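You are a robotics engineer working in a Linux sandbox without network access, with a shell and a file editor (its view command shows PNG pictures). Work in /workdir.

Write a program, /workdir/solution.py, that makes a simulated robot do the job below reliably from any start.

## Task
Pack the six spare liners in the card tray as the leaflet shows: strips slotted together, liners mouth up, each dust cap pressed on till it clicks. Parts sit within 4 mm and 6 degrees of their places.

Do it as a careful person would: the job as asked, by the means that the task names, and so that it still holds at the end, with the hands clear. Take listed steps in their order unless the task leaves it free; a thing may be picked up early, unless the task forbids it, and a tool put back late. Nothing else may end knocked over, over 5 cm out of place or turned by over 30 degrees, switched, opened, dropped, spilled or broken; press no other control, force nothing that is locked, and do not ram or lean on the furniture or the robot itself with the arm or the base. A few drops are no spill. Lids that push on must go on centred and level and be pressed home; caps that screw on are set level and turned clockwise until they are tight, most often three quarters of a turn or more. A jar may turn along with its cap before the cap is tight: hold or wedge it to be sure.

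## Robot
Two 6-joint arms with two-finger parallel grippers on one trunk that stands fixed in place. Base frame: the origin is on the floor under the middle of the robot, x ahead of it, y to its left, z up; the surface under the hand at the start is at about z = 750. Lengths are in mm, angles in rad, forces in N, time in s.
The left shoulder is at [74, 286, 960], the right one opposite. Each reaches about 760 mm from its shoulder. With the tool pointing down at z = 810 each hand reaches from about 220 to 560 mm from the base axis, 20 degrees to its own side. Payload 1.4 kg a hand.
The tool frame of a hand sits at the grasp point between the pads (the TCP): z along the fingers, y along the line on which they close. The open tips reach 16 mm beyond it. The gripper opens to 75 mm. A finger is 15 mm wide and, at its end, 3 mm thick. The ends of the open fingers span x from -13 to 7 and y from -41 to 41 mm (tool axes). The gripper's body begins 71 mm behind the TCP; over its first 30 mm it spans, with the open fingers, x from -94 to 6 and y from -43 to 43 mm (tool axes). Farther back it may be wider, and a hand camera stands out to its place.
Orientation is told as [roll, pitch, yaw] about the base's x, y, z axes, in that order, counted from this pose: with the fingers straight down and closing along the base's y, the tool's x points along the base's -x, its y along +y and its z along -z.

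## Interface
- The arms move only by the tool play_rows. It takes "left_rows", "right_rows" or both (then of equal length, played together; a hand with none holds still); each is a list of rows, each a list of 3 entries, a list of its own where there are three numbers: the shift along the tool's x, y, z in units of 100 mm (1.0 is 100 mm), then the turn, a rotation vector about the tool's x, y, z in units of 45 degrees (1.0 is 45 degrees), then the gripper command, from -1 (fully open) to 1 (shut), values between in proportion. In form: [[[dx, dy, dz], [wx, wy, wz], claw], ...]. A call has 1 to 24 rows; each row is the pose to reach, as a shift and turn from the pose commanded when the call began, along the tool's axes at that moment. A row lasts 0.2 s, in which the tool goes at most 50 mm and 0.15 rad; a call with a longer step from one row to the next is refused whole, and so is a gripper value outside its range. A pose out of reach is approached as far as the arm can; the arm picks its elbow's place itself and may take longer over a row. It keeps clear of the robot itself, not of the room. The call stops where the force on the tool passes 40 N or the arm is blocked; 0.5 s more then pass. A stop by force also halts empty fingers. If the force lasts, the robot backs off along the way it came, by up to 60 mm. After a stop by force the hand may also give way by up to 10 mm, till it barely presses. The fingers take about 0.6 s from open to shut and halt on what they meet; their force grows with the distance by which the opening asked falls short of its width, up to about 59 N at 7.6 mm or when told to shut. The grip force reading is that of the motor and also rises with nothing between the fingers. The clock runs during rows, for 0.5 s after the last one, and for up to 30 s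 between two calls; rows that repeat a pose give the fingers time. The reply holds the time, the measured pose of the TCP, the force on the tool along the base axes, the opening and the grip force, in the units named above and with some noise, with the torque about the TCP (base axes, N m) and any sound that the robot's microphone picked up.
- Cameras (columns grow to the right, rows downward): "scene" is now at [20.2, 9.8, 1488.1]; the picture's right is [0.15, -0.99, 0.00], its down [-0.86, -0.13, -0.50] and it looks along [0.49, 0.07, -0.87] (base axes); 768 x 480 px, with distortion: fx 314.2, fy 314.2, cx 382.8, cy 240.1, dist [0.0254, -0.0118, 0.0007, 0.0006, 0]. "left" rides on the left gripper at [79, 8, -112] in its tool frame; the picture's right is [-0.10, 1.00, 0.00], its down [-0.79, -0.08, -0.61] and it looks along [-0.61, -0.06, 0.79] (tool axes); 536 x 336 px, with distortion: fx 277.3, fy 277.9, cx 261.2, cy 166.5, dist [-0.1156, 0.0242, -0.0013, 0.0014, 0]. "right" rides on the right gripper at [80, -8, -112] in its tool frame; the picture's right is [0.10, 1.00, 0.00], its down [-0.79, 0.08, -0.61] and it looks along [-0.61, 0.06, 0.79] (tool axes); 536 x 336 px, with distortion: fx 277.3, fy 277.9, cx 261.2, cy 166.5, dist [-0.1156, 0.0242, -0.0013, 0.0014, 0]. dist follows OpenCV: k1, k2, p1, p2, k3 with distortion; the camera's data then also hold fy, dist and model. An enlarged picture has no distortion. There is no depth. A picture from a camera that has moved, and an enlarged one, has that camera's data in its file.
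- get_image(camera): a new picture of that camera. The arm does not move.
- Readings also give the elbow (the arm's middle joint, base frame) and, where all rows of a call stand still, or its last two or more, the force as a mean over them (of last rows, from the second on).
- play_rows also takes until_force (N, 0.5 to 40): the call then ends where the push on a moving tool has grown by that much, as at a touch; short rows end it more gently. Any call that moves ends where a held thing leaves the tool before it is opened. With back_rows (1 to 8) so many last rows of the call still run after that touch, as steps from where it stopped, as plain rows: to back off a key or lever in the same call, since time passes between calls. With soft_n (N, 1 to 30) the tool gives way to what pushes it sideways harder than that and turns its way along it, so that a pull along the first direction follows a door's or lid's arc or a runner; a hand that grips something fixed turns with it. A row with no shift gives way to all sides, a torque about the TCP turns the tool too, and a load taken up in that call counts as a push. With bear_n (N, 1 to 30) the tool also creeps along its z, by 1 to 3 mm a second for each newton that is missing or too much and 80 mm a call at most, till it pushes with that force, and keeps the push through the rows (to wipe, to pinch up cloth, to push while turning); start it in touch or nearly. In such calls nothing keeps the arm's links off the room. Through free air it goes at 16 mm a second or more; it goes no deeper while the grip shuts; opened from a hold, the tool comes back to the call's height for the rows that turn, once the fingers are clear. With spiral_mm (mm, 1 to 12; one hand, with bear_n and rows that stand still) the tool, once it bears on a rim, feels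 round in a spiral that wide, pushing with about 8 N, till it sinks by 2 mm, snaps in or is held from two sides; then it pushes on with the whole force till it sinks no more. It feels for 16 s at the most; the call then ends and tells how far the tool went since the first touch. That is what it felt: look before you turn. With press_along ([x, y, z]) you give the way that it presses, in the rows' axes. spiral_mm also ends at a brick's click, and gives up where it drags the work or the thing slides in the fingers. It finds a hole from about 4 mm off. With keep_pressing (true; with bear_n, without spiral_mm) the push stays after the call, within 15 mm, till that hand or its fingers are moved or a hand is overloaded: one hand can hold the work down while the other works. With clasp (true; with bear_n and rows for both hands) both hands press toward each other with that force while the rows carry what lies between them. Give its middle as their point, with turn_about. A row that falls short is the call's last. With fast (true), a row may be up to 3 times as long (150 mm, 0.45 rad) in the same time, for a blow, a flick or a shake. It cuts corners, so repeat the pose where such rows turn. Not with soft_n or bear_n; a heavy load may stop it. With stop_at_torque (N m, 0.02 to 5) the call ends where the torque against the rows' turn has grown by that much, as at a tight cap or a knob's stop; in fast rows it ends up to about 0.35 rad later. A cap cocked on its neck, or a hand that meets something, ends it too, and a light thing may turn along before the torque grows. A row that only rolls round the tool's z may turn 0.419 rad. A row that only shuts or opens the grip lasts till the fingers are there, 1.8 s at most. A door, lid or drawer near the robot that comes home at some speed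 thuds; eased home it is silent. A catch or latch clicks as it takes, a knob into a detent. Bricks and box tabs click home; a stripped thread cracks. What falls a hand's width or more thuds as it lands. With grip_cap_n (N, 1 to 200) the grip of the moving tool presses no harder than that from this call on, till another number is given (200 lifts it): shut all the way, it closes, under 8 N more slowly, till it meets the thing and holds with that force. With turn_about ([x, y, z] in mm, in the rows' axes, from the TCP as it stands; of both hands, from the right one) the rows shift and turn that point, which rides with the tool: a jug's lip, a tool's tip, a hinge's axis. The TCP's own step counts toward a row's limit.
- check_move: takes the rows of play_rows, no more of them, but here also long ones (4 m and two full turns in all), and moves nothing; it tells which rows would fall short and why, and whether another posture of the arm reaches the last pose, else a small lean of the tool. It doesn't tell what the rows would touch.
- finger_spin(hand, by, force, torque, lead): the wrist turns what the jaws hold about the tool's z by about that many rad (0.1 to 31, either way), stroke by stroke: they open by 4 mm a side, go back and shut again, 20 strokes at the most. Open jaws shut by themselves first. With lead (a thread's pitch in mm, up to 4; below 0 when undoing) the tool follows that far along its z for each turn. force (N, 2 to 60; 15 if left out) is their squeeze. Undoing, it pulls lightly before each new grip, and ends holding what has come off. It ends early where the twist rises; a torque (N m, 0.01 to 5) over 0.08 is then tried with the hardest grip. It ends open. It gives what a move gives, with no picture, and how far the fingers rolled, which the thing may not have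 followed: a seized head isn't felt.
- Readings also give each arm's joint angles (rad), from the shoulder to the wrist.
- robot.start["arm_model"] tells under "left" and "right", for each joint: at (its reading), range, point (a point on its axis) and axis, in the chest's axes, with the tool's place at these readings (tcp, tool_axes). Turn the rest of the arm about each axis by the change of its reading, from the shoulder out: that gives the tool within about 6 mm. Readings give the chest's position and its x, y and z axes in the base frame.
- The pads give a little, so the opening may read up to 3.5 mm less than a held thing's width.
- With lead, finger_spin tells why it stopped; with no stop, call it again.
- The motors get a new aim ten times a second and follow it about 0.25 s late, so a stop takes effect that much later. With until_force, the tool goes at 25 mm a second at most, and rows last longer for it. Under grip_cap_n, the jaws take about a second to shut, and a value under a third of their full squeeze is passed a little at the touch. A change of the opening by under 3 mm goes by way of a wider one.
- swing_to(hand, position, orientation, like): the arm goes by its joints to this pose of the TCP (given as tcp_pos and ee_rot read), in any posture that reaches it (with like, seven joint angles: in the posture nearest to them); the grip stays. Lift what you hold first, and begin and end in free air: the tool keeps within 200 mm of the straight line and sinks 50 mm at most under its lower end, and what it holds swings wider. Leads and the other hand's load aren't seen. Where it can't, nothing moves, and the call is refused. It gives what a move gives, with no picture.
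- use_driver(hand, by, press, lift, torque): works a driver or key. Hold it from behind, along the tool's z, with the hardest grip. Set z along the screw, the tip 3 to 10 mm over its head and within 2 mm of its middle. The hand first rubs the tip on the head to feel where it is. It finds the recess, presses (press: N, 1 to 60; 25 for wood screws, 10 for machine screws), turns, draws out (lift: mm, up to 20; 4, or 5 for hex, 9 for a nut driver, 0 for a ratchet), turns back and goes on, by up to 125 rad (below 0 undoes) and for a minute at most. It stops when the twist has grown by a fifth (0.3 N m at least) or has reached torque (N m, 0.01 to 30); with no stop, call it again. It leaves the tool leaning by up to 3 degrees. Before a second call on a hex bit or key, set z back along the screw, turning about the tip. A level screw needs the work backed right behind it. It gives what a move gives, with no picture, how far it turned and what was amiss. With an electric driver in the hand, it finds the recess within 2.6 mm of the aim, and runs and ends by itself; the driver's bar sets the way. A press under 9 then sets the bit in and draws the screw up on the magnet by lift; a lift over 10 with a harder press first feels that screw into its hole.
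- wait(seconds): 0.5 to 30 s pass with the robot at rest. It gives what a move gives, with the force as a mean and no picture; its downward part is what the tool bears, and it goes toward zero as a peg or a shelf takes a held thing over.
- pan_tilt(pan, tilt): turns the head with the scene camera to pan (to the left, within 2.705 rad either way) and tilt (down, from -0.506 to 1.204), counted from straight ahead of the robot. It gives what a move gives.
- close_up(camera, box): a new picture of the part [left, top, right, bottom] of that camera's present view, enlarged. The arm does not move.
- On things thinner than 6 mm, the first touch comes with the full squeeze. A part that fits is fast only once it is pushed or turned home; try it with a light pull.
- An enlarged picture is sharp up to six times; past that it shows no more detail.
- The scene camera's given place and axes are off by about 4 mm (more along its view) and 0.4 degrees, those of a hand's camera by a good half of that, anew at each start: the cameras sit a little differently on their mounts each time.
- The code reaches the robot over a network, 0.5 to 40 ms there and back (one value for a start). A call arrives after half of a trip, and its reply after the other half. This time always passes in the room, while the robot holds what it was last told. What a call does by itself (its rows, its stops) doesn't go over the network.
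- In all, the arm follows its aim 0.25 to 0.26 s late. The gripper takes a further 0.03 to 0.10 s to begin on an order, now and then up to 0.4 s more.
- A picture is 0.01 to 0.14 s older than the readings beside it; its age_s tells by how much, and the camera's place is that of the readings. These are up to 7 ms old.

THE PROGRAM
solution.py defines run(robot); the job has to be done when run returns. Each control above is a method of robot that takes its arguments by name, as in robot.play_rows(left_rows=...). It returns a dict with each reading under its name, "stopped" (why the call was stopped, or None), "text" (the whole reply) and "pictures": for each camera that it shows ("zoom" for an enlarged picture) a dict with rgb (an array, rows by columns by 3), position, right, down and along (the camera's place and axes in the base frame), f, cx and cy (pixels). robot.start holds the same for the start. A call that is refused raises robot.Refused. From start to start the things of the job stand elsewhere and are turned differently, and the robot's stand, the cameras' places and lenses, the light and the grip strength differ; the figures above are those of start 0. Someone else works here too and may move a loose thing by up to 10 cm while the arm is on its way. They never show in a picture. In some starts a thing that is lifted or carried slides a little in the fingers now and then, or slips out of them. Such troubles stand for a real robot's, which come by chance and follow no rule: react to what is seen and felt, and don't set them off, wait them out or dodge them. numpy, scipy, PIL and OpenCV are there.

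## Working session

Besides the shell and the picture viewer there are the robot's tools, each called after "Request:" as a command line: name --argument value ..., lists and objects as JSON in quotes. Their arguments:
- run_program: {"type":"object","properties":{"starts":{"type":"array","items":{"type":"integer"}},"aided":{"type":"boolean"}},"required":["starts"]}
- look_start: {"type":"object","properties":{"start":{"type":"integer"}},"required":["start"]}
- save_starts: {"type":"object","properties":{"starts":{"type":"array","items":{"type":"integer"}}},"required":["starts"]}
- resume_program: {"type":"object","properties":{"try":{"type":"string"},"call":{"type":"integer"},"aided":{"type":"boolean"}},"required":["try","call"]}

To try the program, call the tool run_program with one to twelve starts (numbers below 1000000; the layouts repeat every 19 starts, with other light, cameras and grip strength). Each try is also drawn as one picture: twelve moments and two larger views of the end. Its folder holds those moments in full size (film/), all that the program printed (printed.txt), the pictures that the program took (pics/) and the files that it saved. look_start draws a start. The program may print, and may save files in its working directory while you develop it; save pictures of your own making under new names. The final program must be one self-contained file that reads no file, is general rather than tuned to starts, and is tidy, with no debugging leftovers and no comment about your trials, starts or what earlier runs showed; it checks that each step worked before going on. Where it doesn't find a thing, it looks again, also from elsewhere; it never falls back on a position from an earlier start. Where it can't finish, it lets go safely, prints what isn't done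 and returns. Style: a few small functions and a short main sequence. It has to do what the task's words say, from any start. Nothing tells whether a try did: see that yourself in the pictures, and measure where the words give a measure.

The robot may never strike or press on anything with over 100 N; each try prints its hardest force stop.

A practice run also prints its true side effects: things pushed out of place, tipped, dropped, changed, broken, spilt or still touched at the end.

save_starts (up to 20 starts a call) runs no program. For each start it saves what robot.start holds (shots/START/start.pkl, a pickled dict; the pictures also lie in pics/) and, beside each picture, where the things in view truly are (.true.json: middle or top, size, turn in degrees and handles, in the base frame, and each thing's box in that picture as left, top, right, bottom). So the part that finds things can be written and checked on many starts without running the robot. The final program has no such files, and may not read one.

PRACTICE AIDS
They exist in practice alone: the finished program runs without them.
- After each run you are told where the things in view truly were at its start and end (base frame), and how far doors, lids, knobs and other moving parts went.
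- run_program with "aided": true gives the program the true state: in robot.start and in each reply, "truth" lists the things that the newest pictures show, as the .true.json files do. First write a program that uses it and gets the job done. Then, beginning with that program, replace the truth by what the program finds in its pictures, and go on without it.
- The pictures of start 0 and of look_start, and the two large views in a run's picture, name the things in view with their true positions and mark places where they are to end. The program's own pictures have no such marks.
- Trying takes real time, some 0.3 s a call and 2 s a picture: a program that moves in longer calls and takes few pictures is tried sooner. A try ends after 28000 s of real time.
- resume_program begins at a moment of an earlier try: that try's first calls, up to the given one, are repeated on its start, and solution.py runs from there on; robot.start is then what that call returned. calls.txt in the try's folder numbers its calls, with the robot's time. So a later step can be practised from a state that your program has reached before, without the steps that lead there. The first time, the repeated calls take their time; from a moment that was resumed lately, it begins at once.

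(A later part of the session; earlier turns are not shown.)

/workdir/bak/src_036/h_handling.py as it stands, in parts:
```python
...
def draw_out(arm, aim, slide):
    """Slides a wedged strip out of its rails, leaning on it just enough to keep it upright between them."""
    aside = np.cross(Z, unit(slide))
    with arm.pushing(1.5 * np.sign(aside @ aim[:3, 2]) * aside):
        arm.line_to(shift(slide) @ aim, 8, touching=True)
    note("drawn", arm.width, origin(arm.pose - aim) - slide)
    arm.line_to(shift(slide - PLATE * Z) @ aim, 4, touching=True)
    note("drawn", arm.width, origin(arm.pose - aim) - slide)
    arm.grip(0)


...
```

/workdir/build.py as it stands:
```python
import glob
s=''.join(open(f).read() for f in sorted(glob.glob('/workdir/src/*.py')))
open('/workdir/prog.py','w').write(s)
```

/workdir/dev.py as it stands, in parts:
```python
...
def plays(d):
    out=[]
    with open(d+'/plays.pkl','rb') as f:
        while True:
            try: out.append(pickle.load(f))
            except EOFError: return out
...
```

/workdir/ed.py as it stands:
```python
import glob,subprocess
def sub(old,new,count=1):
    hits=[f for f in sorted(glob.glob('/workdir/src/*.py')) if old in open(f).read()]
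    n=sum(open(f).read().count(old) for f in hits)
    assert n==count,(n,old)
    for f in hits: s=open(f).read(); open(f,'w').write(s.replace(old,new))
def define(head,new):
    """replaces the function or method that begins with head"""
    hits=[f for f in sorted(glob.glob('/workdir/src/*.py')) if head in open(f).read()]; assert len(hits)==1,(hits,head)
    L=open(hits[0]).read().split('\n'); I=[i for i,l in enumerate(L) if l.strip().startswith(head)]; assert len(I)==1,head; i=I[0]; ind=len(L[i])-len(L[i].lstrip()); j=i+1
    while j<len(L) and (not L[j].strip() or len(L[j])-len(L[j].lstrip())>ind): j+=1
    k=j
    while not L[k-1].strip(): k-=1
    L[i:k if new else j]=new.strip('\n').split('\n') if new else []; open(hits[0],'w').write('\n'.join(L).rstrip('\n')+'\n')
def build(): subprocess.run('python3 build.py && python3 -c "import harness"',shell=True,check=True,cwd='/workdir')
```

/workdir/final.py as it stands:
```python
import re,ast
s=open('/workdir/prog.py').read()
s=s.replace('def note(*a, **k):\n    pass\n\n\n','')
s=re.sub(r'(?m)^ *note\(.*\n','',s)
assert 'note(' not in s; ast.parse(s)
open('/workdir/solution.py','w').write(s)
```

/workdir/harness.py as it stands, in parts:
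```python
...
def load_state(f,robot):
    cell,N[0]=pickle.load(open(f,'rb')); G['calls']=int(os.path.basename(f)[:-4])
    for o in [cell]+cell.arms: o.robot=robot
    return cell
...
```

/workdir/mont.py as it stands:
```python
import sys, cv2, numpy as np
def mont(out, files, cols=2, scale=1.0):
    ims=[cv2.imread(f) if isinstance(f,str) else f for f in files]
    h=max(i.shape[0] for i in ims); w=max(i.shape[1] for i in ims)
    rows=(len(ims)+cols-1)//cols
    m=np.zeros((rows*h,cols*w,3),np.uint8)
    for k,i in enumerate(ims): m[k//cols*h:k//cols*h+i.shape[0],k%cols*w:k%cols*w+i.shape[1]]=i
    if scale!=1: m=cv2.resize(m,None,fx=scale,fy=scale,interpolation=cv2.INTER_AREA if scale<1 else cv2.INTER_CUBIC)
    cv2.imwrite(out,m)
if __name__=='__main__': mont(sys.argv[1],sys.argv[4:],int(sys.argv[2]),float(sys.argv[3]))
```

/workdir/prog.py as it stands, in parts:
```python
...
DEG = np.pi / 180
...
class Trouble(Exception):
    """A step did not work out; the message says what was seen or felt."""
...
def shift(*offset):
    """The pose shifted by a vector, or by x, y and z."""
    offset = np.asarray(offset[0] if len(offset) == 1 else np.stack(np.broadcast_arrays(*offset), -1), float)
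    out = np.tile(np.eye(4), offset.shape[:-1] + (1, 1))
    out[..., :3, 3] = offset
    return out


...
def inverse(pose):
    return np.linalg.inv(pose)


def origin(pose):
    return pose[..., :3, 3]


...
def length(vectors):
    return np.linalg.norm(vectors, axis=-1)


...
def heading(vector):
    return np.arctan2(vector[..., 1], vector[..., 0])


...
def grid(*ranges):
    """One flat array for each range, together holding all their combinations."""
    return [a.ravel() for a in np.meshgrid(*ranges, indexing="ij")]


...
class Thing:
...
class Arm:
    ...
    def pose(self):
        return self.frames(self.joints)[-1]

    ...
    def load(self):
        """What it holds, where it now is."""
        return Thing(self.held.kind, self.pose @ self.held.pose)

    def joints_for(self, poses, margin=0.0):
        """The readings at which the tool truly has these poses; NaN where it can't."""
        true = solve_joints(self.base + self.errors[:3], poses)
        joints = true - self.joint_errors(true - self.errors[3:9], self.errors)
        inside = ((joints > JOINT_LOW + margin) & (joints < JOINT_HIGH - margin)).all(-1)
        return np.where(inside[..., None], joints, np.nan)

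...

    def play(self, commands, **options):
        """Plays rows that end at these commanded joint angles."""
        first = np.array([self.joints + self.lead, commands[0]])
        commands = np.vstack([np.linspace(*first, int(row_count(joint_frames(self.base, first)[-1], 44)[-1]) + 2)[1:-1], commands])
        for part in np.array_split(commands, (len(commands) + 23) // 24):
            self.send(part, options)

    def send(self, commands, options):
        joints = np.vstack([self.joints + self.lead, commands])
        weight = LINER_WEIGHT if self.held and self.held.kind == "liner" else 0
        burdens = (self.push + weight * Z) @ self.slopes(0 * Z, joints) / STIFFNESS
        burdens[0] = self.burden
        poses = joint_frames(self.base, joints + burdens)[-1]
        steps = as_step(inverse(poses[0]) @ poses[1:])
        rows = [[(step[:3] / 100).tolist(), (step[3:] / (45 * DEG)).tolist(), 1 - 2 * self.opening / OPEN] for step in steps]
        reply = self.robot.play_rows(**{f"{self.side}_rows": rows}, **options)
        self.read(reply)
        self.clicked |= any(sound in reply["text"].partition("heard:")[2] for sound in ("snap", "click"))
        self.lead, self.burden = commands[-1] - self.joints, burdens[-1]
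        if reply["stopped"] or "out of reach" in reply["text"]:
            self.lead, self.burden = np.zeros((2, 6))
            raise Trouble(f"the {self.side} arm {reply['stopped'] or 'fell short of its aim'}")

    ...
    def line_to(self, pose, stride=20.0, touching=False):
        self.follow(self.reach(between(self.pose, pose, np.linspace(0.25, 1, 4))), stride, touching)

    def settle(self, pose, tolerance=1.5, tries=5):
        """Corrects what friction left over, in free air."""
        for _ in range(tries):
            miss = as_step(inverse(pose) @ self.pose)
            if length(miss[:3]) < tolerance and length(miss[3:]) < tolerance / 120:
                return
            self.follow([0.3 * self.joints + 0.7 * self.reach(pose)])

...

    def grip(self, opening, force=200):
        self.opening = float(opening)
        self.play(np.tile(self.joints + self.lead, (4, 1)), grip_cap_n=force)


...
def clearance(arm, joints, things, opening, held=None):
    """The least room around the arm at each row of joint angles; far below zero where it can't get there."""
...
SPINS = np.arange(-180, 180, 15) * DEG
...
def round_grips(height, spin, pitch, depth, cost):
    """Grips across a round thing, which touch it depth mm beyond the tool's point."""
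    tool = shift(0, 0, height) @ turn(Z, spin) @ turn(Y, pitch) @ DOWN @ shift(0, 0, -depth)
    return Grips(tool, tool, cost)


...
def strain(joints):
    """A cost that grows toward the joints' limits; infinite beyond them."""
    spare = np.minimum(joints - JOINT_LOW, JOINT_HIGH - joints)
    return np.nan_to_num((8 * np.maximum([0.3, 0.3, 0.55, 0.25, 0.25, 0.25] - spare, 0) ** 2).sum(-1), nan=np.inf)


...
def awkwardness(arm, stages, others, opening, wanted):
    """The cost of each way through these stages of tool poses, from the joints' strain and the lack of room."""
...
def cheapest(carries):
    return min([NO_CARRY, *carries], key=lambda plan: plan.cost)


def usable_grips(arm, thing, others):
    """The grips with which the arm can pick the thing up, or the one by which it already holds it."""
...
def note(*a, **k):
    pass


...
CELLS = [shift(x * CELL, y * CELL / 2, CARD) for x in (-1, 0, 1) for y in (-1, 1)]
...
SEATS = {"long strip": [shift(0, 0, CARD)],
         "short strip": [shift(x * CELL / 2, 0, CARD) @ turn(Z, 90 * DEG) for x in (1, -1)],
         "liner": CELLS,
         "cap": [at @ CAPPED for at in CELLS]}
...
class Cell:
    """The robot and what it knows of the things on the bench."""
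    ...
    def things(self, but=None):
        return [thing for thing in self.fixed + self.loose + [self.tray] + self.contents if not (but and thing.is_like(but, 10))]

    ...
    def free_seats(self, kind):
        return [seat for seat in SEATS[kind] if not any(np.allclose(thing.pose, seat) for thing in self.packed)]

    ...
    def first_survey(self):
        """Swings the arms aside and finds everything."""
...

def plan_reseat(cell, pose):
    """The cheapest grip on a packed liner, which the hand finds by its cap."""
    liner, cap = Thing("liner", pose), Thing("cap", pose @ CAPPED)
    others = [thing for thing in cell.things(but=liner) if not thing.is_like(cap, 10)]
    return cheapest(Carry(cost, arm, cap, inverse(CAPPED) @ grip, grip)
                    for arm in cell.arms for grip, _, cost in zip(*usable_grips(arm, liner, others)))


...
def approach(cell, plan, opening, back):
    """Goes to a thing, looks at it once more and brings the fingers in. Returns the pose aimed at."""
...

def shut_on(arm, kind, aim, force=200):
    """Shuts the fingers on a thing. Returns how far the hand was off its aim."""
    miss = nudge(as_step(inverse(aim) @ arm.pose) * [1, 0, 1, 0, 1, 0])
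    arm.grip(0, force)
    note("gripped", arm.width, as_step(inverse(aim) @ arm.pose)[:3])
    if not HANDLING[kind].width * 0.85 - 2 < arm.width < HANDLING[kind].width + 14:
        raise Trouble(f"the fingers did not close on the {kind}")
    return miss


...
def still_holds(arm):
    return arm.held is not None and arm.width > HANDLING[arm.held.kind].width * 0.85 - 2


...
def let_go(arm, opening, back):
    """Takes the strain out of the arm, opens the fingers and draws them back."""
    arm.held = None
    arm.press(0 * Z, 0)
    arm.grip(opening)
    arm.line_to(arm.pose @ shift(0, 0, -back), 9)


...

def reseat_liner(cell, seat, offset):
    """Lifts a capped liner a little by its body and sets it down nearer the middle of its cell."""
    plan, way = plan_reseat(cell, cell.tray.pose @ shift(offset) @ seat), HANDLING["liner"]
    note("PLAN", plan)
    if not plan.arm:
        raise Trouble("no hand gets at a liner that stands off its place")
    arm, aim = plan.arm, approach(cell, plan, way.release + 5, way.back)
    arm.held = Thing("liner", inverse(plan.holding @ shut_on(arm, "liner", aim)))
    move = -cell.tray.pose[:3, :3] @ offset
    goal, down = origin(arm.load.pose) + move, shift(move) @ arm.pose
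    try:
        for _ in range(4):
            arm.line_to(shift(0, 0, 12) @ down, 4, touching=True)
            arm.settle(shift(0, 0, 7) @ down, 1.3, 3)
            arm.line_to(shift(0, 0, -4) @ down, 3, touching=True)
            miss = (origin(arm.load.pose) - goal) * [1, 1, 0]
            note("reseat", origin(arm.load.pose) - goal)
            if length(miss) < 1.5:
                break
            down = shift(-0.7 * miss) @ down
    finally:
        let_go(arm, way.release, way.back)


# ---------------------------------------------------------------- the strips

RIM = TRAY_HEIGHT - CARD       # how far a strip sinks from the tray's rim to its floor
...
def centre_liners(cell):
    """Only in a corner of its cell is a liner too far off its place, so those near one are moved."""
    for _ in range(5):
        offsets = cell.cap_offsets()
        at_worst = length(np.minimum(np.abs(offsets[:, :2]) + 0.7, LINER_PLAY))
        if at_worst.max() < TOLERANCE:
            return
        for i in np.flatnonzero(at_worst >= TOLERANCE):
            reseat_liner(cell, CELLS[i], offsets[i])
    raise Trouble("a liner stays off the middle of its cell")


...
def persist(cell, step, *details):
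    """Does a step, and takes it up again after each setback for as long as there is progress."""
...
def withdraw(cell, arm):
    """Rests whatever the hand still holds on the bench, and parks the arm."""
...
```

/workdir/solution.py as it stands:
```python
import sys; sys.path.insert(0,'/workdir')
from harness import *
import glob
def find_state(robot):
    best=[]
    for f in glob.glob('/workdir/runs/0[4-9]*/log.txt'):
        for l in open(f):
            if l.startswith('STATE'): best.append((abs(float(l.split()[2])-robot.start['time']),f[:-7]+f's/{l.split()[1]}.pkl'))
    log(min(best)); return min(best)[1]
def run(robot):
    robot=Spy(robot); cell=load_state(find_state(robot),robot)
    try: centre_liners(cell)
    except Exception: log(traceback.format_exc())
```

```bash
cd /workdir && cat > t.py <<'E'
from ed import *
define("def plan_reseat(", '''
def plan_reseat(cell, cap):
    """The cheapest grip on a cap that sits on its liner."""
    others = [thing for thing in cell.things() if length(origin(thing.pose - cap.pose)[:2]) > 10]
    return cheapest(Carry(cost, arm, cap, grip, grip) for arm in cell.arms for grip, _, cost in zip(*usable_grips(arm, cap, others)))
''')
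define("def reseat_liner(", '''
def reseat_liner(cell, seat, offset):
    """Lifts a liner a little by its cap and sets it down nearer the middle of its cell."""
    plan, way = plan_reseat(cell, Thing("cap", cell.tray.pose @ shift(offset) @ seat)), HANDLING["cap"]
    note("PLAN", plan)
    if not plan.arm:
        raise Trouble("no hand gets at a liner that stands off its place")
    arm, aim = plan.arm, approach(cell, plan, way.release + 5, way.back)
    arm.held = Thing("liner", inverse(CAPPED @ plan.holding @ shut_on(arm, "cap", aim)))
    move = -cell.tray.pose[:3, :3] @ offset
    goal, down = origin(arm.load.pose) + move, shift(move) @ arm.pose
    try:
        for _ in range(4):
            arm.line_to(shift(0, 0, 10) @ down, 2, touching=True)
            note("raised", origin(arm.load.pose) - goal, arm.force)
            arm.settle(shift(0, 0, 6) @ down, 1.3, 3)
            note("hangs", origin(arm.load.pose) - goal, arm.force)
            arm.line_to(shift(0, 0, -4) @ down, 3, touching=True)
            miss = (origin(arm.load.pose) - goal) * [1, 1, 0]
            note("reseat", origin(arm.load.pose) - goal, cell.tray.pose[:3, :3].T @ miss * np.where(origin(seat) < 0, -1, 1))
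            if length(miss) < 1.5:
                break
            down = shift(-0.7 * miss) @ down
    finally:
        let_go(arm, way.release, way.back)
''')
sub("reseat_liner(cell, CELLS[i], offsets[i])",'reseat_liner(cell, SEATS["cap"][i], offsets[i])')
build()
E
python3 t.py
```

```text
(no output)
```

Request:
resume_program --try "041_start5" --call 671 --aided true

```text
start 5: the program ran to its end; ended at 1508 s after 76 calls; force stops 0; side effects: none; picture: runs/048_start5/film.png
truly, at the start (base frame, mm): brown card tray middle [457.0, 80.0, 777.0], turned 79.0 degrees; long card strip middle [560.0, -220.0, 789.0], turned -90.0 degrees; short card strip middle [470.0, -220.0, 789.0], turned -90.0 degrees; short card strip middle [515.0, -220.0, 789.0], turned -90.0 degrees; spare glass liner middle [328.0, 435.0, 812.0], turned 3.0 degrees; spare glass liner middle [301.0, 162.0, 812.0], turned 111.0 degrees; spare glass liner middle [279.0, 77.0, 812.0], turned 179.0 degrees; spare glass liner middle [296.0, 247.0, 812.0], turned -171.0 degrees; spare glass liner middle [625.0, 369.0, 812.0], turned 66.0 degrees; spare glass liner middle [630.0, 248.0, 805.0], turned 163.0 degrees; yellow dust cap middle [407.0, -108.0, 758.0], turned -90.0 degrees; yellow dust cap middle [392.0, -353.0, 758.0], turned 17.0 degrees; yellow dust cap middle [274.0, -243.0, 758.0], turned -55.0 degrees; yellow dust cap middle [540.0, -389.0, 758.0], turned -78.0 degrees; yellow dust cap middle [338.0, -107.0, 758.0], turned 160.0 degrees; yellow dust cap middle [351.0, -231.0, 758.0], turned -46.0 degrees
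truly, at the end (base frame, mm): brown card tray middle [451.0, 75.0, 777.0], turned 77.0 degrees; long card strip middle [451.0, 76.0, 787.0], turned -103.0 degrees; short card strip middle [458.0, 107.0, 787.0], turned 167.0 degrees; short card strip middle [443.0, 44.0, 787.0], turned 167.0 degrees; spare glass liner middle [480.0, 67.0, 816.0], turned -24.0 degrees; spare glass liner middle [497.0, 130.0, 816.0], turned 144.0 degrees; spare glass liner middle [417.0, 83.0, 816.0], turned -117.0 degrees; spare glass liner middle [400.0, 24.0, 818.0], turned -131.0 degrees; spare glass liner middle [466.0, 8.0, 816.0], turned -35.0 degrees; spare glass liner middle [434.0, 147.0, 816.0], turned 128.0 degrees; yellow dust cap middle [434.0, 147.0, 877.0], turned 0.0 degrees; yellow dust cap middle [417.0, 83.0, 877.0], turned 33.0 degrees; yellow dust cap middle [389.0, 32.0, 877.0], turned 114.0 degrees; yellow dust cap middle [480.0, 67.0, 877.0], turned -62.0 degrees; yellow dust cap middle [497.0, 130.0, 877.0], turned -49.0 degrees; yellow dust cap middle [466.0, 8.0, 877.0], turned -103.0 degrees
```

```bash
cd /workdir && cat runs/048_start5/log.txt | ./lg 140 | head -70
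```

```text
(0, '/workdir/runs/041_start5/s/671.pkl')
FINAL [119] seen ( 2.9 -2.4) (-0.6 -0.4) (-0.8 -1.8) (-0.2  2.2) ( 2.5 -2.7) ( 1.6  2.9) 0.93 0.83
FINAL       true ( 2.6 -3.1) (-1.6  0) (-1.1 -1.7) ( 0.4  2.2) ( 2.1 -1.7) ( 1.7  1.9)
PLAN #674 t1392 left cap 0.06 [473 2 870] -> [0 0 0] pitch [20 20]
  [120_see] [-0.6 0.4 1.4 -0.4 0.1 0] 0.90 54 err[1.5 0.5 1.4] tilt 0/0
gripped 38.00 [0.9 -0.8 1]
raised [6.3 -3.8 11.1] [-1 0.9 -2.2]
hangs [5.5 -4.5 10.2] [4.7 -3.2 2.3]
reseat [6.3 -4.4 9] [3 7.1 0]
raised [4.9 -3.8 11.2] [5.5 -3.9 -0.7]
hangs [2.7 -0.8 12.2] [-0.6 0.4 -1.6]
reseat [2 -1.9 9] [1.4 2.3 0]
raised [0.1 1.5 10.9] [-1 0 -1.3]
hangs [0.3 1.1 10.6] [6.4 -4.4 2]
reseat [-0.7 0.4 8.5] [-0.3 -0.8 0]
PLAN #704 t1439 left cap 0.00 [500 135 870] -> [0 0 0] pitch [10 10]
  [121_see] [1.7 1.8 1.1 -0.1 0 0] 0.91 62 err[4.1 2.6 1.1] tilt 0/0
gripped 38.00 [-1.9 0.5 -0.5]
raised [1.4 -0.6 13] [-5.4 2 -1.7]
hangs [0 -0.7 5] [-0.6 0.7 -1.3]
reseat [0 0.5 0] [0.5 -0.1 0]
PLAN #719 t1462 left cap 0.00 [436 147 870] -> [0 0 0] pitch [10 10]
  [122_see] [2 3.6 1.9 0 -0.1 0] 1.00 63 err[2.4 1.8 1.9] tilt 0/0
gripped 38.30 [0 0.3 1.1]
raised [3.4 -1.7 10] [-1.5 1.3 -2.3]
   ! 732 heard: pop
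hangs [0.2 -1.2 7.9] [-3.5 1.4 0.3]
   ! 735 heard: snap
reseat [2.9 -0.7 -1.3] [-0.1 -3 0]
raised [-3.4 0.5 7.6] [-0.4 -0.5 -2.4]
hangs [-3.6 0.8 5] [1.9 -1 0.1]
reseat [-2.7 1.6 -0.3] [1 2.9 0]
raised [-1.3 -0.3 8.2] [-0.2 0.9 -2.3]
hangs [0.4 -0.6 6.5] [2.4 -0.5 -0.8]
reseat [-0.7 0.3 -1.2] [0.1 0.8 0]
FINAL [123] seen (-2.7 -1.8) (-4.1 -5.1) (-0.8 -1.6) (-0.2  2.2) (-1.3  0.1) ( 1.5  0.3) 0.95 0.40
FINAL       true (-3.1 -2.8) (-9.2 18.2) (-1.3 -2.4) ( 0.1  2.4) (-1.1 -0.1) ( 1.3  0.3)
Traceback (most recent call last):
  File "solution.py", line 12, in run
    try: centre_liners(cell)
         ~~~~~~~~~~~~~^^^^^^
  File "/workdir/prog.py", line 2092, in centre_liners
    offsets = cell.cap_offsets()
  File "/workdir/prog.py", line 1353, in cap_offsets
    raise Trouble("the head does not see the tray with its six caps")
prog.Trouble: the head does not see the tray with its six caps
```

```bash
cd /workdir && ls runs/048_start5/k/*.jpg runs/048_start5/film | head -30 && python3 mont.py v/m.png 2 0.8 runs/048_start5/k/12[0-3]*.jpg && python3 - <<'E'
import pickle,glob
from harness import *
for f in sorted(glob.glob('runs/048_start5/k/*.pkl')):
    T=pickle.load(open(f,'rb'))['truth']
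    print(f[-14:],[(t['centre'],t['tilt']) for t in T if 'liner' in t['name'] and t['centre'][1]<40])
E
```

```text
runs/048_start5/k/119_final.jpg
runs/048_start5/k/120_see.jpg
runs/048_start5/k/121_see.jpg
runs/048_start5/k/122_see.jpg
runs/048_start5/k/123_final.jpg

runs/048_start5/film:
00_1382s.png
01_1382s.png
02_1382s.png
03_1455s.png
04_1455s.png
05_1455s.png
06_1455s.png
07_1455s.png
08_1455s.png
09_1508s.png
10_1508s.png
11_1508s.png
/119_final.pkl [([411.0, 17.0, 816.0], 0), ([471.0, 1.0, 816.0], 0)]
/k/120_see.pkl [([411.0, 17.0, 816.0], 0), ([471.0, 1.0, 816.0], 0)]
/k/121_see.pkl [([400.0, 24.0, 818.0], 14), ([466.0, 8.0, 816.0], 0)]
/k/122_see.pkl [([400.0, 24.0, 818.0], 14), ([466.0, 8.0, 816.0], 0)]
/123_final.pkl [([400.0, 24.0, 818.0], 14), ([466.0, 8.0, 816.0], 0)]
```

View /workdir/v/m.png

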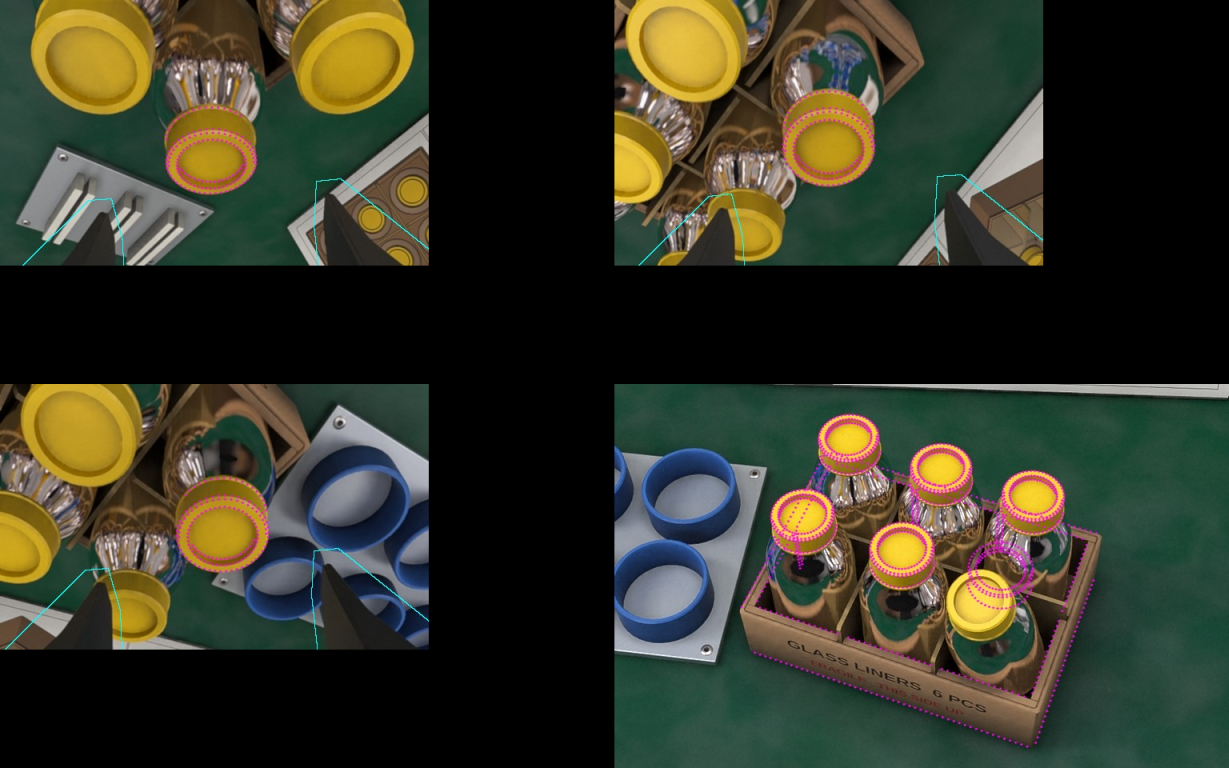

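```bash
cd /workdir && python3 - <<'E'
import pickle,numpy as np
f=open('runs/048_start5/plays.pkl','rb')
while True:
    try: r=pickle.load(f)
    except EOFError: break
    if 680<=r['n']<=706: print(r['n'],r['t'],r['side'],r['p'],r['F'],r['w'],r['text'])
E
python3 - <<'E'
import pickle,glob,sys
sys.path.insert(0,'/workdir')
from harness import *
for f in sorted(glob.glob('/workdir/runs/048_start5/k/*.pkl')):
    T=pickle.load(open(f,'rb'))['truth']
    print(f[-14:],[(t['centre'],t['yaw']) for t in T if 'tray' in t['name']])
print([t for t in T if 'tray' in t['name']])
E
```

```text
680 1403.2 left [460.1, -0.5, 916.5] [-3.1, 2.0, -0.4] 54.8 
681 1404.9 left [464.7, -2.5, 904.1] [0.4, -1.2, 1.0] 54.8 
682 1406.8 left [466.2, -3.2, 892.1] [0.8, 0.4, 0.5] 54.8 
683 1407.8 left [466.0, -3.3, 892.1] [-0.3, 1.0, 0.1] 54.8 
684 1408.7 left [466.0, -3.6, 892.4] [-0.3, 1.6, 0.2] 54.8 
685 1409.6 left [465.7, -4.2, 893.7] [1.5, 0.0, 0.1] 54.8 
686 1411.2 left [465.0, -4.1, 893.5] [-1.3, 0.8, -0.7] 38.0 
687 1413.5 left [471.6, -4.0, 904.8] [-1.0, 0.9, -2.2] 36.8 
688 1414.4 left [472.3, -4.5, 904.9] [3.0, -2.8, -0.1] 36.8 
689 1415.4 left [471.9, -3.3, 903.4] [-0.8, 0.9, -0.3] 36.8 
690 1416.3 left [471.0, -4.5, 903.9] [4.7, -3.2, 2.3] 36.8 
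691 1418.7 left [471.2, -3.7, 902.7] [1.9, -1.6, 6.7] 36.8 
692 1420.8 left [469.8, -2.7, 904.9] [5.5, -3.9, -0.7] 36.8 
693 1421.7 left [469.1, -1.6, 904.5] [-1.4, 1.0, -2.5] 36.8 
694 1422.7 left [467.9, -3.2, 904.1] [0.2, 0.3, -1.2] 36.8 
695 1423.6 left [467.8, -0.9, 905.8] [-0.6, 0.4, -1.6] 36.8 
696 1425.9 left [466.5, -1.4, 902.6] [-0.5, 1.7, 4.6] 36.8 
697 1428.3 left [466.6, 1.1, 904.5] [-1.0, 0.0, -1.3] 36.8 
698 1429.2 left [466.4, 0.1, 904.9] [2.3, -1.4, -0.6] 36.8 
699 1430.2 left [465.3, -1.0, 903.3] [-0.1, 0.6, 0.8] 36.8 
700 1431.2 left [465.8, 1.4, 904.2] [6.4, -4.4, 2.0] 36.8 
701 1433.5 left [464.2, 1.0, 902.0] [1.1, -1.0, 5.9] 36.8 
702 1435.0 left [464.2, 2.6, 902.8] [2.0, -1.5, 2.9] 36.8 
703 1436.6 left [445.4, 16.4, 888.0] [-2.1, 1.5, -0.3] 49.9 
704 1438.9 left [419.2, 42.7, 916.9] [1.7, -1.1, -0.8] 49.9 
705 1441.7 left [492.5, 138.6, 944.9] [-4.4, 1.5, -1.3] 74.8 
/119_final.pkl [([455.0, 73.0, 777.0], 79.0)]
/k/120_see.pkl [([455.0, 73.0, 777.0], 79.0)]
/k/121_see.pkl [([451.0, 75.0, 777.0], 77.0)]
/k/122_see.pkl [([451.0, 75.0, 777.0], 77.0)]
/123_final.pkl [([451.0, 75.0, 777.0], 77.0)]
[{'name': 'brown card tray', 'centre': [451.0, 75.0, 777.0], 'size': [208.0, 143.0, 54.0], 'yaw': 77.0, 'tilt': 0, 'foot_top_z': [750.0, 804.0]}]
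```

```bash
cd /workdir && cat > t.py <<'E'
from harness import *
import glob
for run in ['041_start18','041_start6']:
    f=max(glob.glob(f'runs/{run}/s/*.pkl'),key=lambda f:int(os.path.basename(f)[:-4]))
    cell=load_state(f,None); print(run,f,origin(cell.tray.pose),heading(cell.tray.pose[:3,0])/DEG)
    for seat in CELLS:
        pose=cell.tray.pose@seat
        others = [thing for thing in cell.things() if length(origin(thing.pose - pose)[:2]) > 10]
        out=[]
        for h,op in ((87,63),(90,62),(93,60),(96,58)):
            best=(-99,)
            for arm in cell.arms:
                spin, pitch = grid(SPINS, np.arange(-35, 1, 5) * DEG)
                g=round_grips(h,spin,pitch,13,0*spin)
                j=arm.joints_for(np.array([pose@g.closing,pose@g.closing@shift(0,0,-25),pose@g.closing@shift(0,0,-70)]),0.06)
                ok=strain(j).max(0)<1.5
                if ok.any():
                    c=clearance(arm,j[:,ok],others,op).min(0); i=c.argmax()
                    best=max(best,(round(c[i],1),arm.side[0],round(spin[ok][i]/DEG),round(pitch[ok][i]/DEG)))
            out.append(best)
        print(origin(seat)[:2],*[tuple(map(lambda v:v if isinstance(v,str) else float(v),o)) for o in out])
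E
python3 t.py | head -40
```

```text
041_start18 runs/041_start18/s/583.pkl [514.4  75.2 750. ] 40.30768835101358
[-65.  -32.5] (14.8, 'r', 45.0, -35.0) (15.9, 'r', 45.0, -35.0) (16.7, 'r', 45.0, -35.0) (17.3, 'r', 45.0, -35.0)
[-65.   32.5] (14.8, 'l', -45.0, -35.0) (16.0, 'l', -45.0, -35.0) (16.8, 'l', -45.0, -35.0) (17.4, 'l', -45.0, -35.0)
[  0.  -32.5] (3.7, 'r', 15.0, -35.0) (5.2, 'r', 15.0, -35.0) (7.3, 'r', 15.0, -35.0) (9.2, 'r', 15.0, -35.0)
[ 0.  32.5] (5.2, 'r', -30.0, -30.0) (5.6, 'r', -30.0, -30.0) (7.4, 'l', -15.0, -35.0) (9.3, 'l', -15.0, -35.0)
[ 65.  -32.5] (3.7, 'l', -105.0, -35.0) (5.1, 'l', -105.0, -35.0) (7.2, 'l', -105.0, -35.0) (9.1, 'l', -105.0, -35.0)
[65.  32.5] (7.7, 'l', -120.0, -35.0) (9.0, 'l', -120.0, -35.0) (10.3, 'l', -120.0, -35.0) (11.4, 'l', -120.0, -35.0)
041_start6 runs/041_start6/s/502.pkl [389.9  40.8 750. ] 25.04281369291578
[-65.  -32.5] (14.8, 'r', 45.0, -35.0) (16.0, 'r', 45.0, -35.0) (16.8, 'r', 45.0, -35.0) (17.4, 'r', 45.0, -35.0)
[-65.   32.5] (11.0, 'l', -45.0, -30.0) (12.8, 'l', -45.0, -30.0) (13.7, 'l', -45.0, -30.0) (14.2, 'l', -45.0, -30.0)
[  0.  -32.5] (5.1, 'r', 30.0, -30.0) (5.6, 'r', 30.0, -30.0) (7.3, 'r', 15.0, -35.0) (9.2, 'r', 15.0, -35.0)
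[ 0.  32.5] (5.2, 'l', -150.0, -30.0) (5.7, 'l', -150.0, -30.0) (7.5, 'l', -15.0, -35.0) (9.4, 'l', -15.0, -35.0)
[ 65.  -32.5] (13.3, 'l', -45.0, -10.0) (14.7, 'l', -45.0, -10.0) (15.1, 'l', -45.0, -10.0) (12.3, 'l', -45.0, -15.0)
[65.  32.5] (14.6, 'l', -135.0, -35.0) (15.8, 'l', -135.0, -35.0) (16.6, 'l', -135.0, -35.0) (18.0, 'l', 45.0, 0.0)
```

```bash
cd /workdir && cat > t.py <<'E'
from ed import *
define("def plan_reseat(", '''
def plan_reseat(cell, cap):
    """The cheapest grip on the shoulder of a packed liner, which the hand finds by its cap."""
    others, way = [thing for thing in cell.things() if length(origin(thing.pose - cap.pose)[:2]) > 10], HANDLING["liner"]
    spin, pitch = grid(SPINS, np.arange(-50, 1, 5) * DEG)
    grips = round_grips(91, spin, pitch, 13, pitch ** 2)
    stages = [cap.pose @ inverse(CAPPED) @ grips.holding @ shift(0, 0, -back) for back in (0, 25, way.back)]
    return cheapest(Carry(cost, arm, cap, inverse(CAPPED) @ grip, grip) for arm in cell.arms
                    for grip, cost in zip(grips.holding, grips.cost + awkwardness(arm, stages, others, way.release, 10)))
''')
define("def reseat_liner(", '''
def reseat_liner(cell, seat, offset):
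    """Lifts a capped liner a little and sets it down nearer the middle of its cell."""
    plan, way = plan_reseat(cell, Thing("cap", cell.tray.pose @ shift(offset) @ seat)), HANDLING["liner"]
    note("PLAN", plan)
    if not plan.arm:
        raise Trouble("no hand gets at a liner that stands off its place")
    arm, aim = plan.arm, approach(cell, plan, way.release, way.back)
    arm.held = Thing("liner", inverse(plan.holding @ shut_on(arm, "liner", aim)))
    move = -cell.tray.pose[:3, :3] @ offset
    goal, down = origin(arm.load.pose) + move, shift(move) @ arm.pose
    try:
        for _ in range(4):
            for height in (8, 3, -3):
                arm.line_to(shift(0, 0, height) @ down, 3, touching=True)
                note("at", height, origin(arm.load.pose) - goal, arm.force, arm.width)
            miss = (origin(arm.load.pose) - goal) * [1, 1, 0]
            note("reseat", cell.tray.pose[:3, :3].T @ miss * np.where(origin(seat) < 0, -1, 1))
            if length(miss) < 1.5 or not still_holds(arm):
                break
            down = shift(-0.7 * miss) @ down
    finally:
        let_go(arm, way.release, way.back)
''')
build()
E
python3 t.py
```

```text
(no output)
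```

Request:
resume_program --try "041_start5" --call 671 --aided true

```text
start 5: the program ran to its end; ended at 1518 s after 72 calls; force stops 0; side effects: none; picture: runs/049_start5/film.png
truly, at the start (base frame, mm): brown card tray middle [457.0, 80.0, 777.0], turned 79.0 degrees; long card strip middle [560.0, -220.0, 789.0], turned -90.0 degrees; short card strip middle [470.0, -220.0, 789.0], turned -90.0 degrees; short card strip middle [515.0, -220.0, 789.0], turned -90.0 degrees; spare glass liner middle [328.0, 435.0, 812.0], turned 3.0 degrees; spare glass liner middle [301.0, 162.0, 812.0], turned 111.0 degrees; spare glass liner middle [279.0, 77.0, 812.0], turned 179.0 degrees; spare glass liner middle [296.0, 247.0, 812.0], turned -171.0 degrees; spare glass liner middle [625.0, 369.0, 812.0], turned 66.0 degrees; spare glass liner middle [630.0, 248.0, 805.0], turned 163.0 degrees; yellow dust cap middle [407.0, -108.0, 758.0], turned -90.0 degrees; yellow dust cap middle [392.0, -353.0, 758.0], turned 17.0 degrees; yellow dust cap middle [274.0, -243.0, 758.0], turned -55.0 degrees; yellow dust cap middle [540.0, -389.0, 758.0], turned -78.0 degrees; yellow dust cap middle [338.0, -107.0, 758.0], turned 160.0 degrees; yellow dust cap middle [351.0, -231.0, 758.0], turned -46.0 degrees
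truly, at the end (base frame, mm): brown card tray middle [455.0, 73.0, 777.0], turned 79.0 degrees; long card strip middle [456.0, 73.0, 787.0], turned -101.0 degrees; short card strip middle [462.0, 105.0, 787.0], turned 169.0 degrees; short card strip middle [449.0, 41.0, 787.0], turned 169.0 degrees; spare glass liner middle [485.0, 66.0, 816.0], turned -22.0 degrees; spare glass liner middle [499.0, 132.0, 816.0], turned 145.0 degrees; spare glass liner middle [421.0, 80.0, 816.0], turned -115.0 degrees; spare glass liner middle [411.0, 17.0, 816.0], turned -133.0 degrees; spare glass liner middle [472.0, 3.0, 816.0], turned -35.0 degrees; spare glass liner middle [434.0, 143.0, 816.0], turned 130.0 degrees; yellow dust cap middle [434.0, 143.0, 877.0], turned 2.0 degrees; yellow dust cap middle [421.0, 80.0, 877.0], turned 35.0 degrees; yellow dust cap middle [411.0, 17.0, 877.0], turned 112.0 degrees; yellow dust cap middle [485.0, 66.0, 877.0], turned -61.0 degrees; yellow dust cap middle [499.0, 132.0, 877.0], turned -48.0 degrees; yellow dust cap middle [472.0, 3.0, 877.0], turned -103.0 degrees
```

```bash
cd /workdir && cat runs/049_start5/log.txt | ./lg 140 | head -70
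```

```text
(0, '/workdir/runs/041_start5/s/671.pkl')
FINAL [119] seen ( 2.9 -2.4) (-0.6 -0.4) (-0.8 -1.7) (-0.2  2.2) ( 2.5 -2.7) ( 1.6  2.9) 0.93 0.83
FINAL       true ( 2.6 -3.1) (-1.6  0) (-1.1 -1.7) ( 0.4  2.2) ( 2.1 -1.7) ( 1.7  1.9)
PLAN #674 t1391 left cap 0.09 [473 2 870] -> [0 0 0] pitch [15 15]
  [120_see] [-1.6 -0.6 1 -0.2 0.1 0] 0.90 57 err[2.3 -0.7 1] tilt 0/0
gripped 52.80 [-0.8 -0.2 2.5]
at 8 [2.4 -1.4 10.1] [-3.2 2.6 -2.4] 52.80
at 3 [2.4 -1.6 3.7] [0.1 -0.4 -0.8] 52.80
at -3 [2.9 -2.3 0.6] [2 -1.3 0.9] 52.80
reseat [1.7 3.3 0]
at 8 [-1.7 1.5 2.7] [0.3 -0.3 -2.2] 52.80
at 3 [1.6 -1.4 3] [3.6 -3.5 -1] 52.80
at -3 [3.1 -2.2 1.4] [4.1 -3.8 1.4] 52.80
reseat [1.5 3.5 0]
at 8 [-1.8 1.1 6.5] [1.2 -0.7 -2.5] 52.80
at 3 [-1.3 1.2 5.6] [2.8 -2.9 -0.9] 52.80
at -3 [-1 0.4 0.5] [-0.2 0.1 1.2] 52.80
reseat [-0.2 -1.1 0]
PLAN #695 t1431 left cap 0.05 [500 135 870] -> [0 0 0] pitch [10 10]
  [121_see] [2.5 -0.3 0.9 0 0 0] 0.97 59 err[3.3 4 0.9] tilt 0/0
gripped 52.20 [-1.1 -0.1 1.4]
at 8 [2.3 -1.3 10.4] [-3.8 2 -2] 52.20
at 3 [1.2 -1 5.8] [2.1 -1.3 -1] 52.20
at -3 [3.4 0.2 3.1] [2.9 -1.3 0.5] 52.20
reseat [0.9 3.3 0]
at 8 [-2.6 0.7 5.1] [3.7 -1.4 -1.8] 52.20
at 3 [-0.4 0.2 4.6] [3.4 -1.5 -1.7] 52.20
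at -3 [1.3 -1.2 1.6] [2.7 -0.7 -1] 52.20
reseat [-0.9 1.5 0]
at 8 [-2.3 0.6 4.8] [1 -1 -1.3] 52.20
at 3 [-2 0.5 4.5] [6.6 -3 -0.8] 52.20
at -3 [-1.2 -0.1 1.2] [3.7 -0.8 1.3] 52.20
reseat [-0.4 -1.2 0]
PLAN #715 t1467 left cap 0.19 [437 147 870] -> [0 0 0] pitch [25 25]
  [122_see] [1.6 1.1 2.8 -0.5 0.2 0] 1.00 67 err[1.7 3.9 2.8] tilt 1/0
gripped 52.20 [-0.5 0.3 1]
at 8 [3.9 -0.7 7.3] [-1.2 1.2 -2.1] 52.20
at 3 [1.4 -1.4 3.7] [-2 -0.1 -1.6] 52.20
at -3 [3.9 -0.9 0.7] [-0.2 -0.4 0] 52.20
reseat [-0.1 -4 0]
at 8 [0.4 1 6.8] [0.2 -0.5 -2.5] 52.20
at 3 [3.7 -1.6 7.3] [1 0.5 0.1] 52.20
at -3 [2.8 -1 -0.2] [0.4 -0.8 0.9] 52.20
reseat [-0.4 -3 0]
at 8 [1.3 -1.3 9.5] [1.4 -1.2 -2.3] 52.20
at 3 [2.5 -0.9 8.8] [-0.8 -0.1 0.3] 52.20
at -3 [2.3 -1.3 1.8] [-0.7 -1.3 0.1] 52.20
reseat [-0.8 -2.5 0]
at 8 [1.4 0 10.9] [1.2 -0.6 -2.6] 52.20
at 3 [-1 1.1 6.4] [-1 0.2 -1.1] 52.20
at -3 [-0.5 -0.2 1.3] [0.2 0.8 0.3] 52.20
reseat [-0.3 0.5 0]
FINAL [123] seen ( 1 -1.9) (-0.6 -0.5) (-0.7 -1.7) (-0.2  2.2) ( 1.6 -1.2) (-0.5  1.8) 0.97 0.81
FINAL       true ( 0.5 -2.5) (-1.6  0) (-1.1 -1.7) ( 0.4  2.2) ( 1.3 -0.6) (-0.3  1.5)
```

Request:
resume_program --try "041_start9" --call 545 --aided true

```text
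start 9: the program ran to its end; ended at 1171 s after 24 calls; force stops 0; side effects: none; picture: runs/050_start9/film.png
truly, at the start (base frame, mm): brown card tray middle [371.0, 138.0, 777.0], turned 90.0 degrees; long card strip middle [510.0, -170.0, 789.0], turned -90.0 degrees; short card strip middle [420.0, -170.0, 789.0], turned -90.0 degrees; short card strip middle [465.0, -170.0, 789.0], turned -90.0 degrees; spare glass liner middle [264.0, 376.0, 812.0], turned 169.0 degrees; spare glass liner middle [246.0, 163.0, 812.0], turned 75.0 degrees; spare glass liner middle [641.0, 453.0, 812.0], turned -153.0 degrees; spare glass liner middle [466.0, 390.0, 818.0], turned -90.0 degrees; spare glass liner middle [466.0, 308.0, 818.0], turned -90.0 degrees; yellow dust cap middle [325.0, -156.0, 758.0], turned 19.0 degrees; yellow dust cap middle [467.0, -15.0, 758.0], turned -54.0 degrees; yellow dust cap middle [348.0, -38.0, 758.0], turned -167.0 degrees; yellow dust cap middle [534.0, 102.0, 758.0], turned -16.0 degrees; yellow dust cap middle [323.0, -278.0, 758.0], turned -67.0 degrees; yellow dust cap middle [557.0, 25.0, 758.0], turned -163.0 degrees; leaflet middle [730.0, 110.0, 883.0], turned -97.0 degrees
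truly, at the end (base frame, mm): brown card tray middle [371.0, 130.0, 777.0], turned 90.0 degrees; long card strip middle [371.0, 130.0, 787.0], turned -90.0 degrees; short card strip middle [371.0, 162.0, 787.0], turned 180.0 degrees; short card strip middle [371.0, 98.0, 787.0], turned 180.0 degrees; spare glass liner middle [401.0, 196.0, 816.0], turned -162.0 degrees; spare glass liner middle [336.0, 130.0, 816.0], turned 33.0 degrees; spare glass liner middle [338.0, 198.0, 816.0], turned 134.0 degrees; spare glass liner middle [404.0, 63.0, 816.0], turned 161.0 degrees; spare glass liner middle [401.0, 131.0, 816.0], turned 150.0 degrees; spare glass liner middle [339.0, 66.0, 816.0], turned -3.0 degrees; yellow dust cap middle [404.0, 63.0, 877.0], turned 109.0 degrees; yellow dust cap middle [338.0, 198.0, 877.0], turned -10.0 degrees; yellow dust cap middle [401.0, 196.0, 877.0], turned 104.0 degrees; yellow dust cap middle [401.0, 131.0, 877.0], turned 103.0 degrees; yellow dust cap middle [336.0, 130.0, 877.0], turned -82.0 degrees; yellow dust cap middle [339.0, 66.0, 877.0], turned 123.0 degrees
```

Request:
resume_program --try "041_start18" --call 583 --aided true

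```text
start 18: the program ran to its end; ended at 1304 s after 54 calls; force stops 0; side effects: none; picture: runs/051_start18/film.png
truly, at the start (base frame, mm): brown card tray middle [516.0, 82.0, 777.0], turned -135.0 degrees; long card strip middle [610.0, -220.0, 789.0], turned -90.0 degrees; short card strip middle [520.0, -220.0, 789.0], turned -90.0 degrees; short card strip middle [565.0, -220.0, 789.0], turned -90.0 degrees; spare glass liner middle [529.0, 546.0, 812.0], turned -72.0 degrees; spare glass liner middle [678.0, 458.0, 812.0], turned 35.0 degrees; spare glass liner middle [484.0, 258.0, 818.0], turned -90.0 degrees; spare glass liner middle [357.0, 416.0, 779.0], turned 84.0 degrees; spare glass liner middle [338.0, 182.0, 812.0], turned -170.0 degrees; spare glass liner middle [344.0, 344.0, 812.0], turned -8.0 degrees; yellow dust cap middle [305.0, -165.0, 758.0], turned 161.0 degrees; yellow dust cap middle [406.0, -142.0, 758.0], turned -45.0 degrees; yellow dust cap middle [523.0, -80.0, 758.0], turned -87.0 degrees; yellow dust cap middle [327.0, -31.0, 758.0], turned -99.0 degrees; yellow dust cap middle [364.0, -245.0, 758.0], turned 95.0 degrees; yellow dust cap middle [353.0, 65.0, 758.0], turned -173.0 degrees
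truly, at the end (base frame, mm): brown card tray middle [513.0, 77.0, 777.0], turned -140.0 degrees; long card strip middle [512.0, 77.0, 787.0], turned -140.0 degrees; short card strip middle [537.0, 98.0, 787.0], turned -50.0 degrees; short card strip middle [488.0, 56.0, 787.0], turned -50.0 degrees; spare glass liner middle [533.0, 51.0, 816.0], turned -153.0 degrees; spare glass liner middle [583.0, 95.0, 816.0], turned 16.0 degrees; spare glass liner middle [483.0, 8.0, 816.0], turned -21.0 degrees; spare glass liner middle [440.0, 58.0, 816.0], turned -138.0 degrees; spare glass liner middle [491.0, 104.0, 816.0], turned -70.0 degrees; spare glass liner middle [539.0, 142.0, 816.0], turned -58.0 degrees; yellow dust cap middle [491.0, 104.0, 877.0], turned -129.0 degrees; yellow dust cap middle [533.0, 51.0, 877.0], turned -20.0 degrees; yellow dust cap middle [440.0, 58.0, 877.0], turned -151.0 degrees; yellow dust cap middle [583.0, 95.0, 877.0], turned -29.0 degrees; yellow dust cap middle [483.0, 8.0, 877.0], turned 44.0 degrees; yellow dust cap middle [539.0, 142.0, 877.0], turned 166.0 degrees
```

```bash
cd /workdir; for r in 050_start9 051_start18; do grep -v '^at' runs/$r/log.txt | ./lg 140 | head -40; done
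```

```text
(0, '/workdir/runs/041_start9/s/545.pkl')
FINAL [092] seen ( 2.5  1) (-3.4  2) ( 0.5 -2.7) ( 0.1  2.2) ( 0.6 -2.5) ( 2.6  0.6) 0.71 0.89
FINAL       true ( 2  0.5) (-4  2.5) ( 1 -2.5) ( 0  2.5) ( 1 -2.5) ( 3  0.5)
PLAN #548 t1126 left cap 0.00 [342 68 870] -> [0 0 0] pitch [0.8 0.8]
  [093_see] [-2 -0.1 1.3 0.1 0 0] 0.89 59 err[6.2 -2.7 1.3] tilt 0/0
gripped 52.60 [-0.2 0.6 2.1]
reseat [2.7 -2.2 0]
reseat [-0.4 0.3 0]
FINAL [094] seen ( 2.9  0.6) (-0  0.5) ( 0.2 -2.9) (-0.2  2.6) ( 0.3 -2.4) ( 2.4  0.8) 0.66 0.90
FINAL       true ( 2  0.5) (-1 -0.5) ( 1 -2.5) ( 0  2.5) ( 1 -2.5) ( 3  0.5)
(0, '/workdir/runs/041_start18/s/583.pkl')
FINAL [094] seen ( 2.7  0.9) ( 2.1 -0) (-1.2  0.8) ( 0.7  2) (-2.5 -2.7) (-2.6 -0.3) 0.94 0.81
FINAL       true ( 3.1  0.4) ( 3.1 -0.1) (-1.4  0.3) (-0.3  3) (-2.9 -3.9) (-3.3  0.6)
PLAN #586 t1206 left cap 2.30 [581 93 870] -> [0 0 0] pitch [45 45]
  [095_see] [-0.3 3.2 0.2 -0.4 0.2 0] 0.80 35 err[0 0.2 0.2] tilt 0/0
gripped 52.20 [-1.6 1.1 0.9]
reseat [1.5 3.6 0]
reseat [3.9 2.8 0]
reseat [1.7 1.7 0]
reseat [-0.1 0.4 0]
FINAL [096] seen ( 2.7  0.9) ( 2.1 -0) (-1.2  0.8) ( 0.8  2) (-1.5 -2.9) (-2.6 -0.2) 0.94 0.82
FINAL       true ( 3.1  0.4) ( 3.1 -0.1) (-1.4  0.3) (-0.3  3) (-1.5 -4) (-3.3  0.6)
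PLAN #613 t1258 left cap 1.77 [582 94 870] -> [0 0 0] pitch [35 35]
  [097_see] [-0.1 2.7 1 -0.3 0.1 0] 0.86 49 err[0.2 -0.2 1] tilt 0/0
gripped 51.10 [-2.4 -0.5 -0.2]
reseat [2.2 3.9 0]
reseat [2.4 2.6 0]
reseat [0 0.2 0]
FINAL [098] seen ( 2.7  0.9) ( 2.1 -0) (-1.2  0.8) ( 0.8  2) (-0.1 -0.1) (-2.6 -0.2) 0.95 0.81
FINAL       true ( 2.3  1.1) ( 3.1 -0.1) (-1.4  0.3) ( 0.5  2.3) ( 0.2 -1.3) (-3.3  0.6)
```

```bash
cd /workdir && cat > t.py <<'E'
from ed import *
sub("def shut_on(arm, kind, aim, force=200):","def shut_on(arm, kind, aim):")
sub("    arm.grip(0, force)\n","    arm.grip(0)\n")
sub("    def grip(self, opening, force=200):","    def grip(self, opening):")
sub("(4, 1)), grip_cap_n=force)","(4, 1)))")
sub("    def play(self, commands, **options):","    def play(self, commands):")
sub("self.send(part, options)","self.send(part)")
sub("    def send(self, commands, options):","    def send(self, commands):")
sub('''rows}, **options)''','''rows})''')
define("def run(robot):", '''
def run(robot):
    cell, verdict = Cell(robot), "The tray is packed."
    try:
        cell.first_survey()
        for arm in cell.arms:
            persist(cell, Cell.calibrate, arm)
        persist(cell, clear_tray)
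        persist(cell, draw_tray_near)
        persist(cell, pack, "long strip")
        persist(cell, pack, "short strip")
        persist(cell, uncover_caps)
        persist(cell, pack, "liner")
        persist(cell, pack, "cap")
        persist(cell, centre_liners)
    except (Trouble, robot.Refused) as trouble:
        left_over = ", ".join(f"{len(cell.free_seats(kind))} x {kind}" for kind in SEATS if cell.free_seats(kind))
        verdict = f"Giving up: {trouble}. Not done: {left_over or 'the check that each liner is in its place'}."
    for arm in cell.arms if cell.tray else []:
        with contextlib.suppress(Trouble, robot.Refused):
            withdraw(cell, arm)
    print(verdict)
''')
build()
E
python3 t.py && grep -n "options" src/*.py; python3 final.py && wc solution.py && cp -r src bak/src_052 && cp solution.py bak/solution_052.py && nproc
```

```text
  2141  13693 108794 solution.py
2
```

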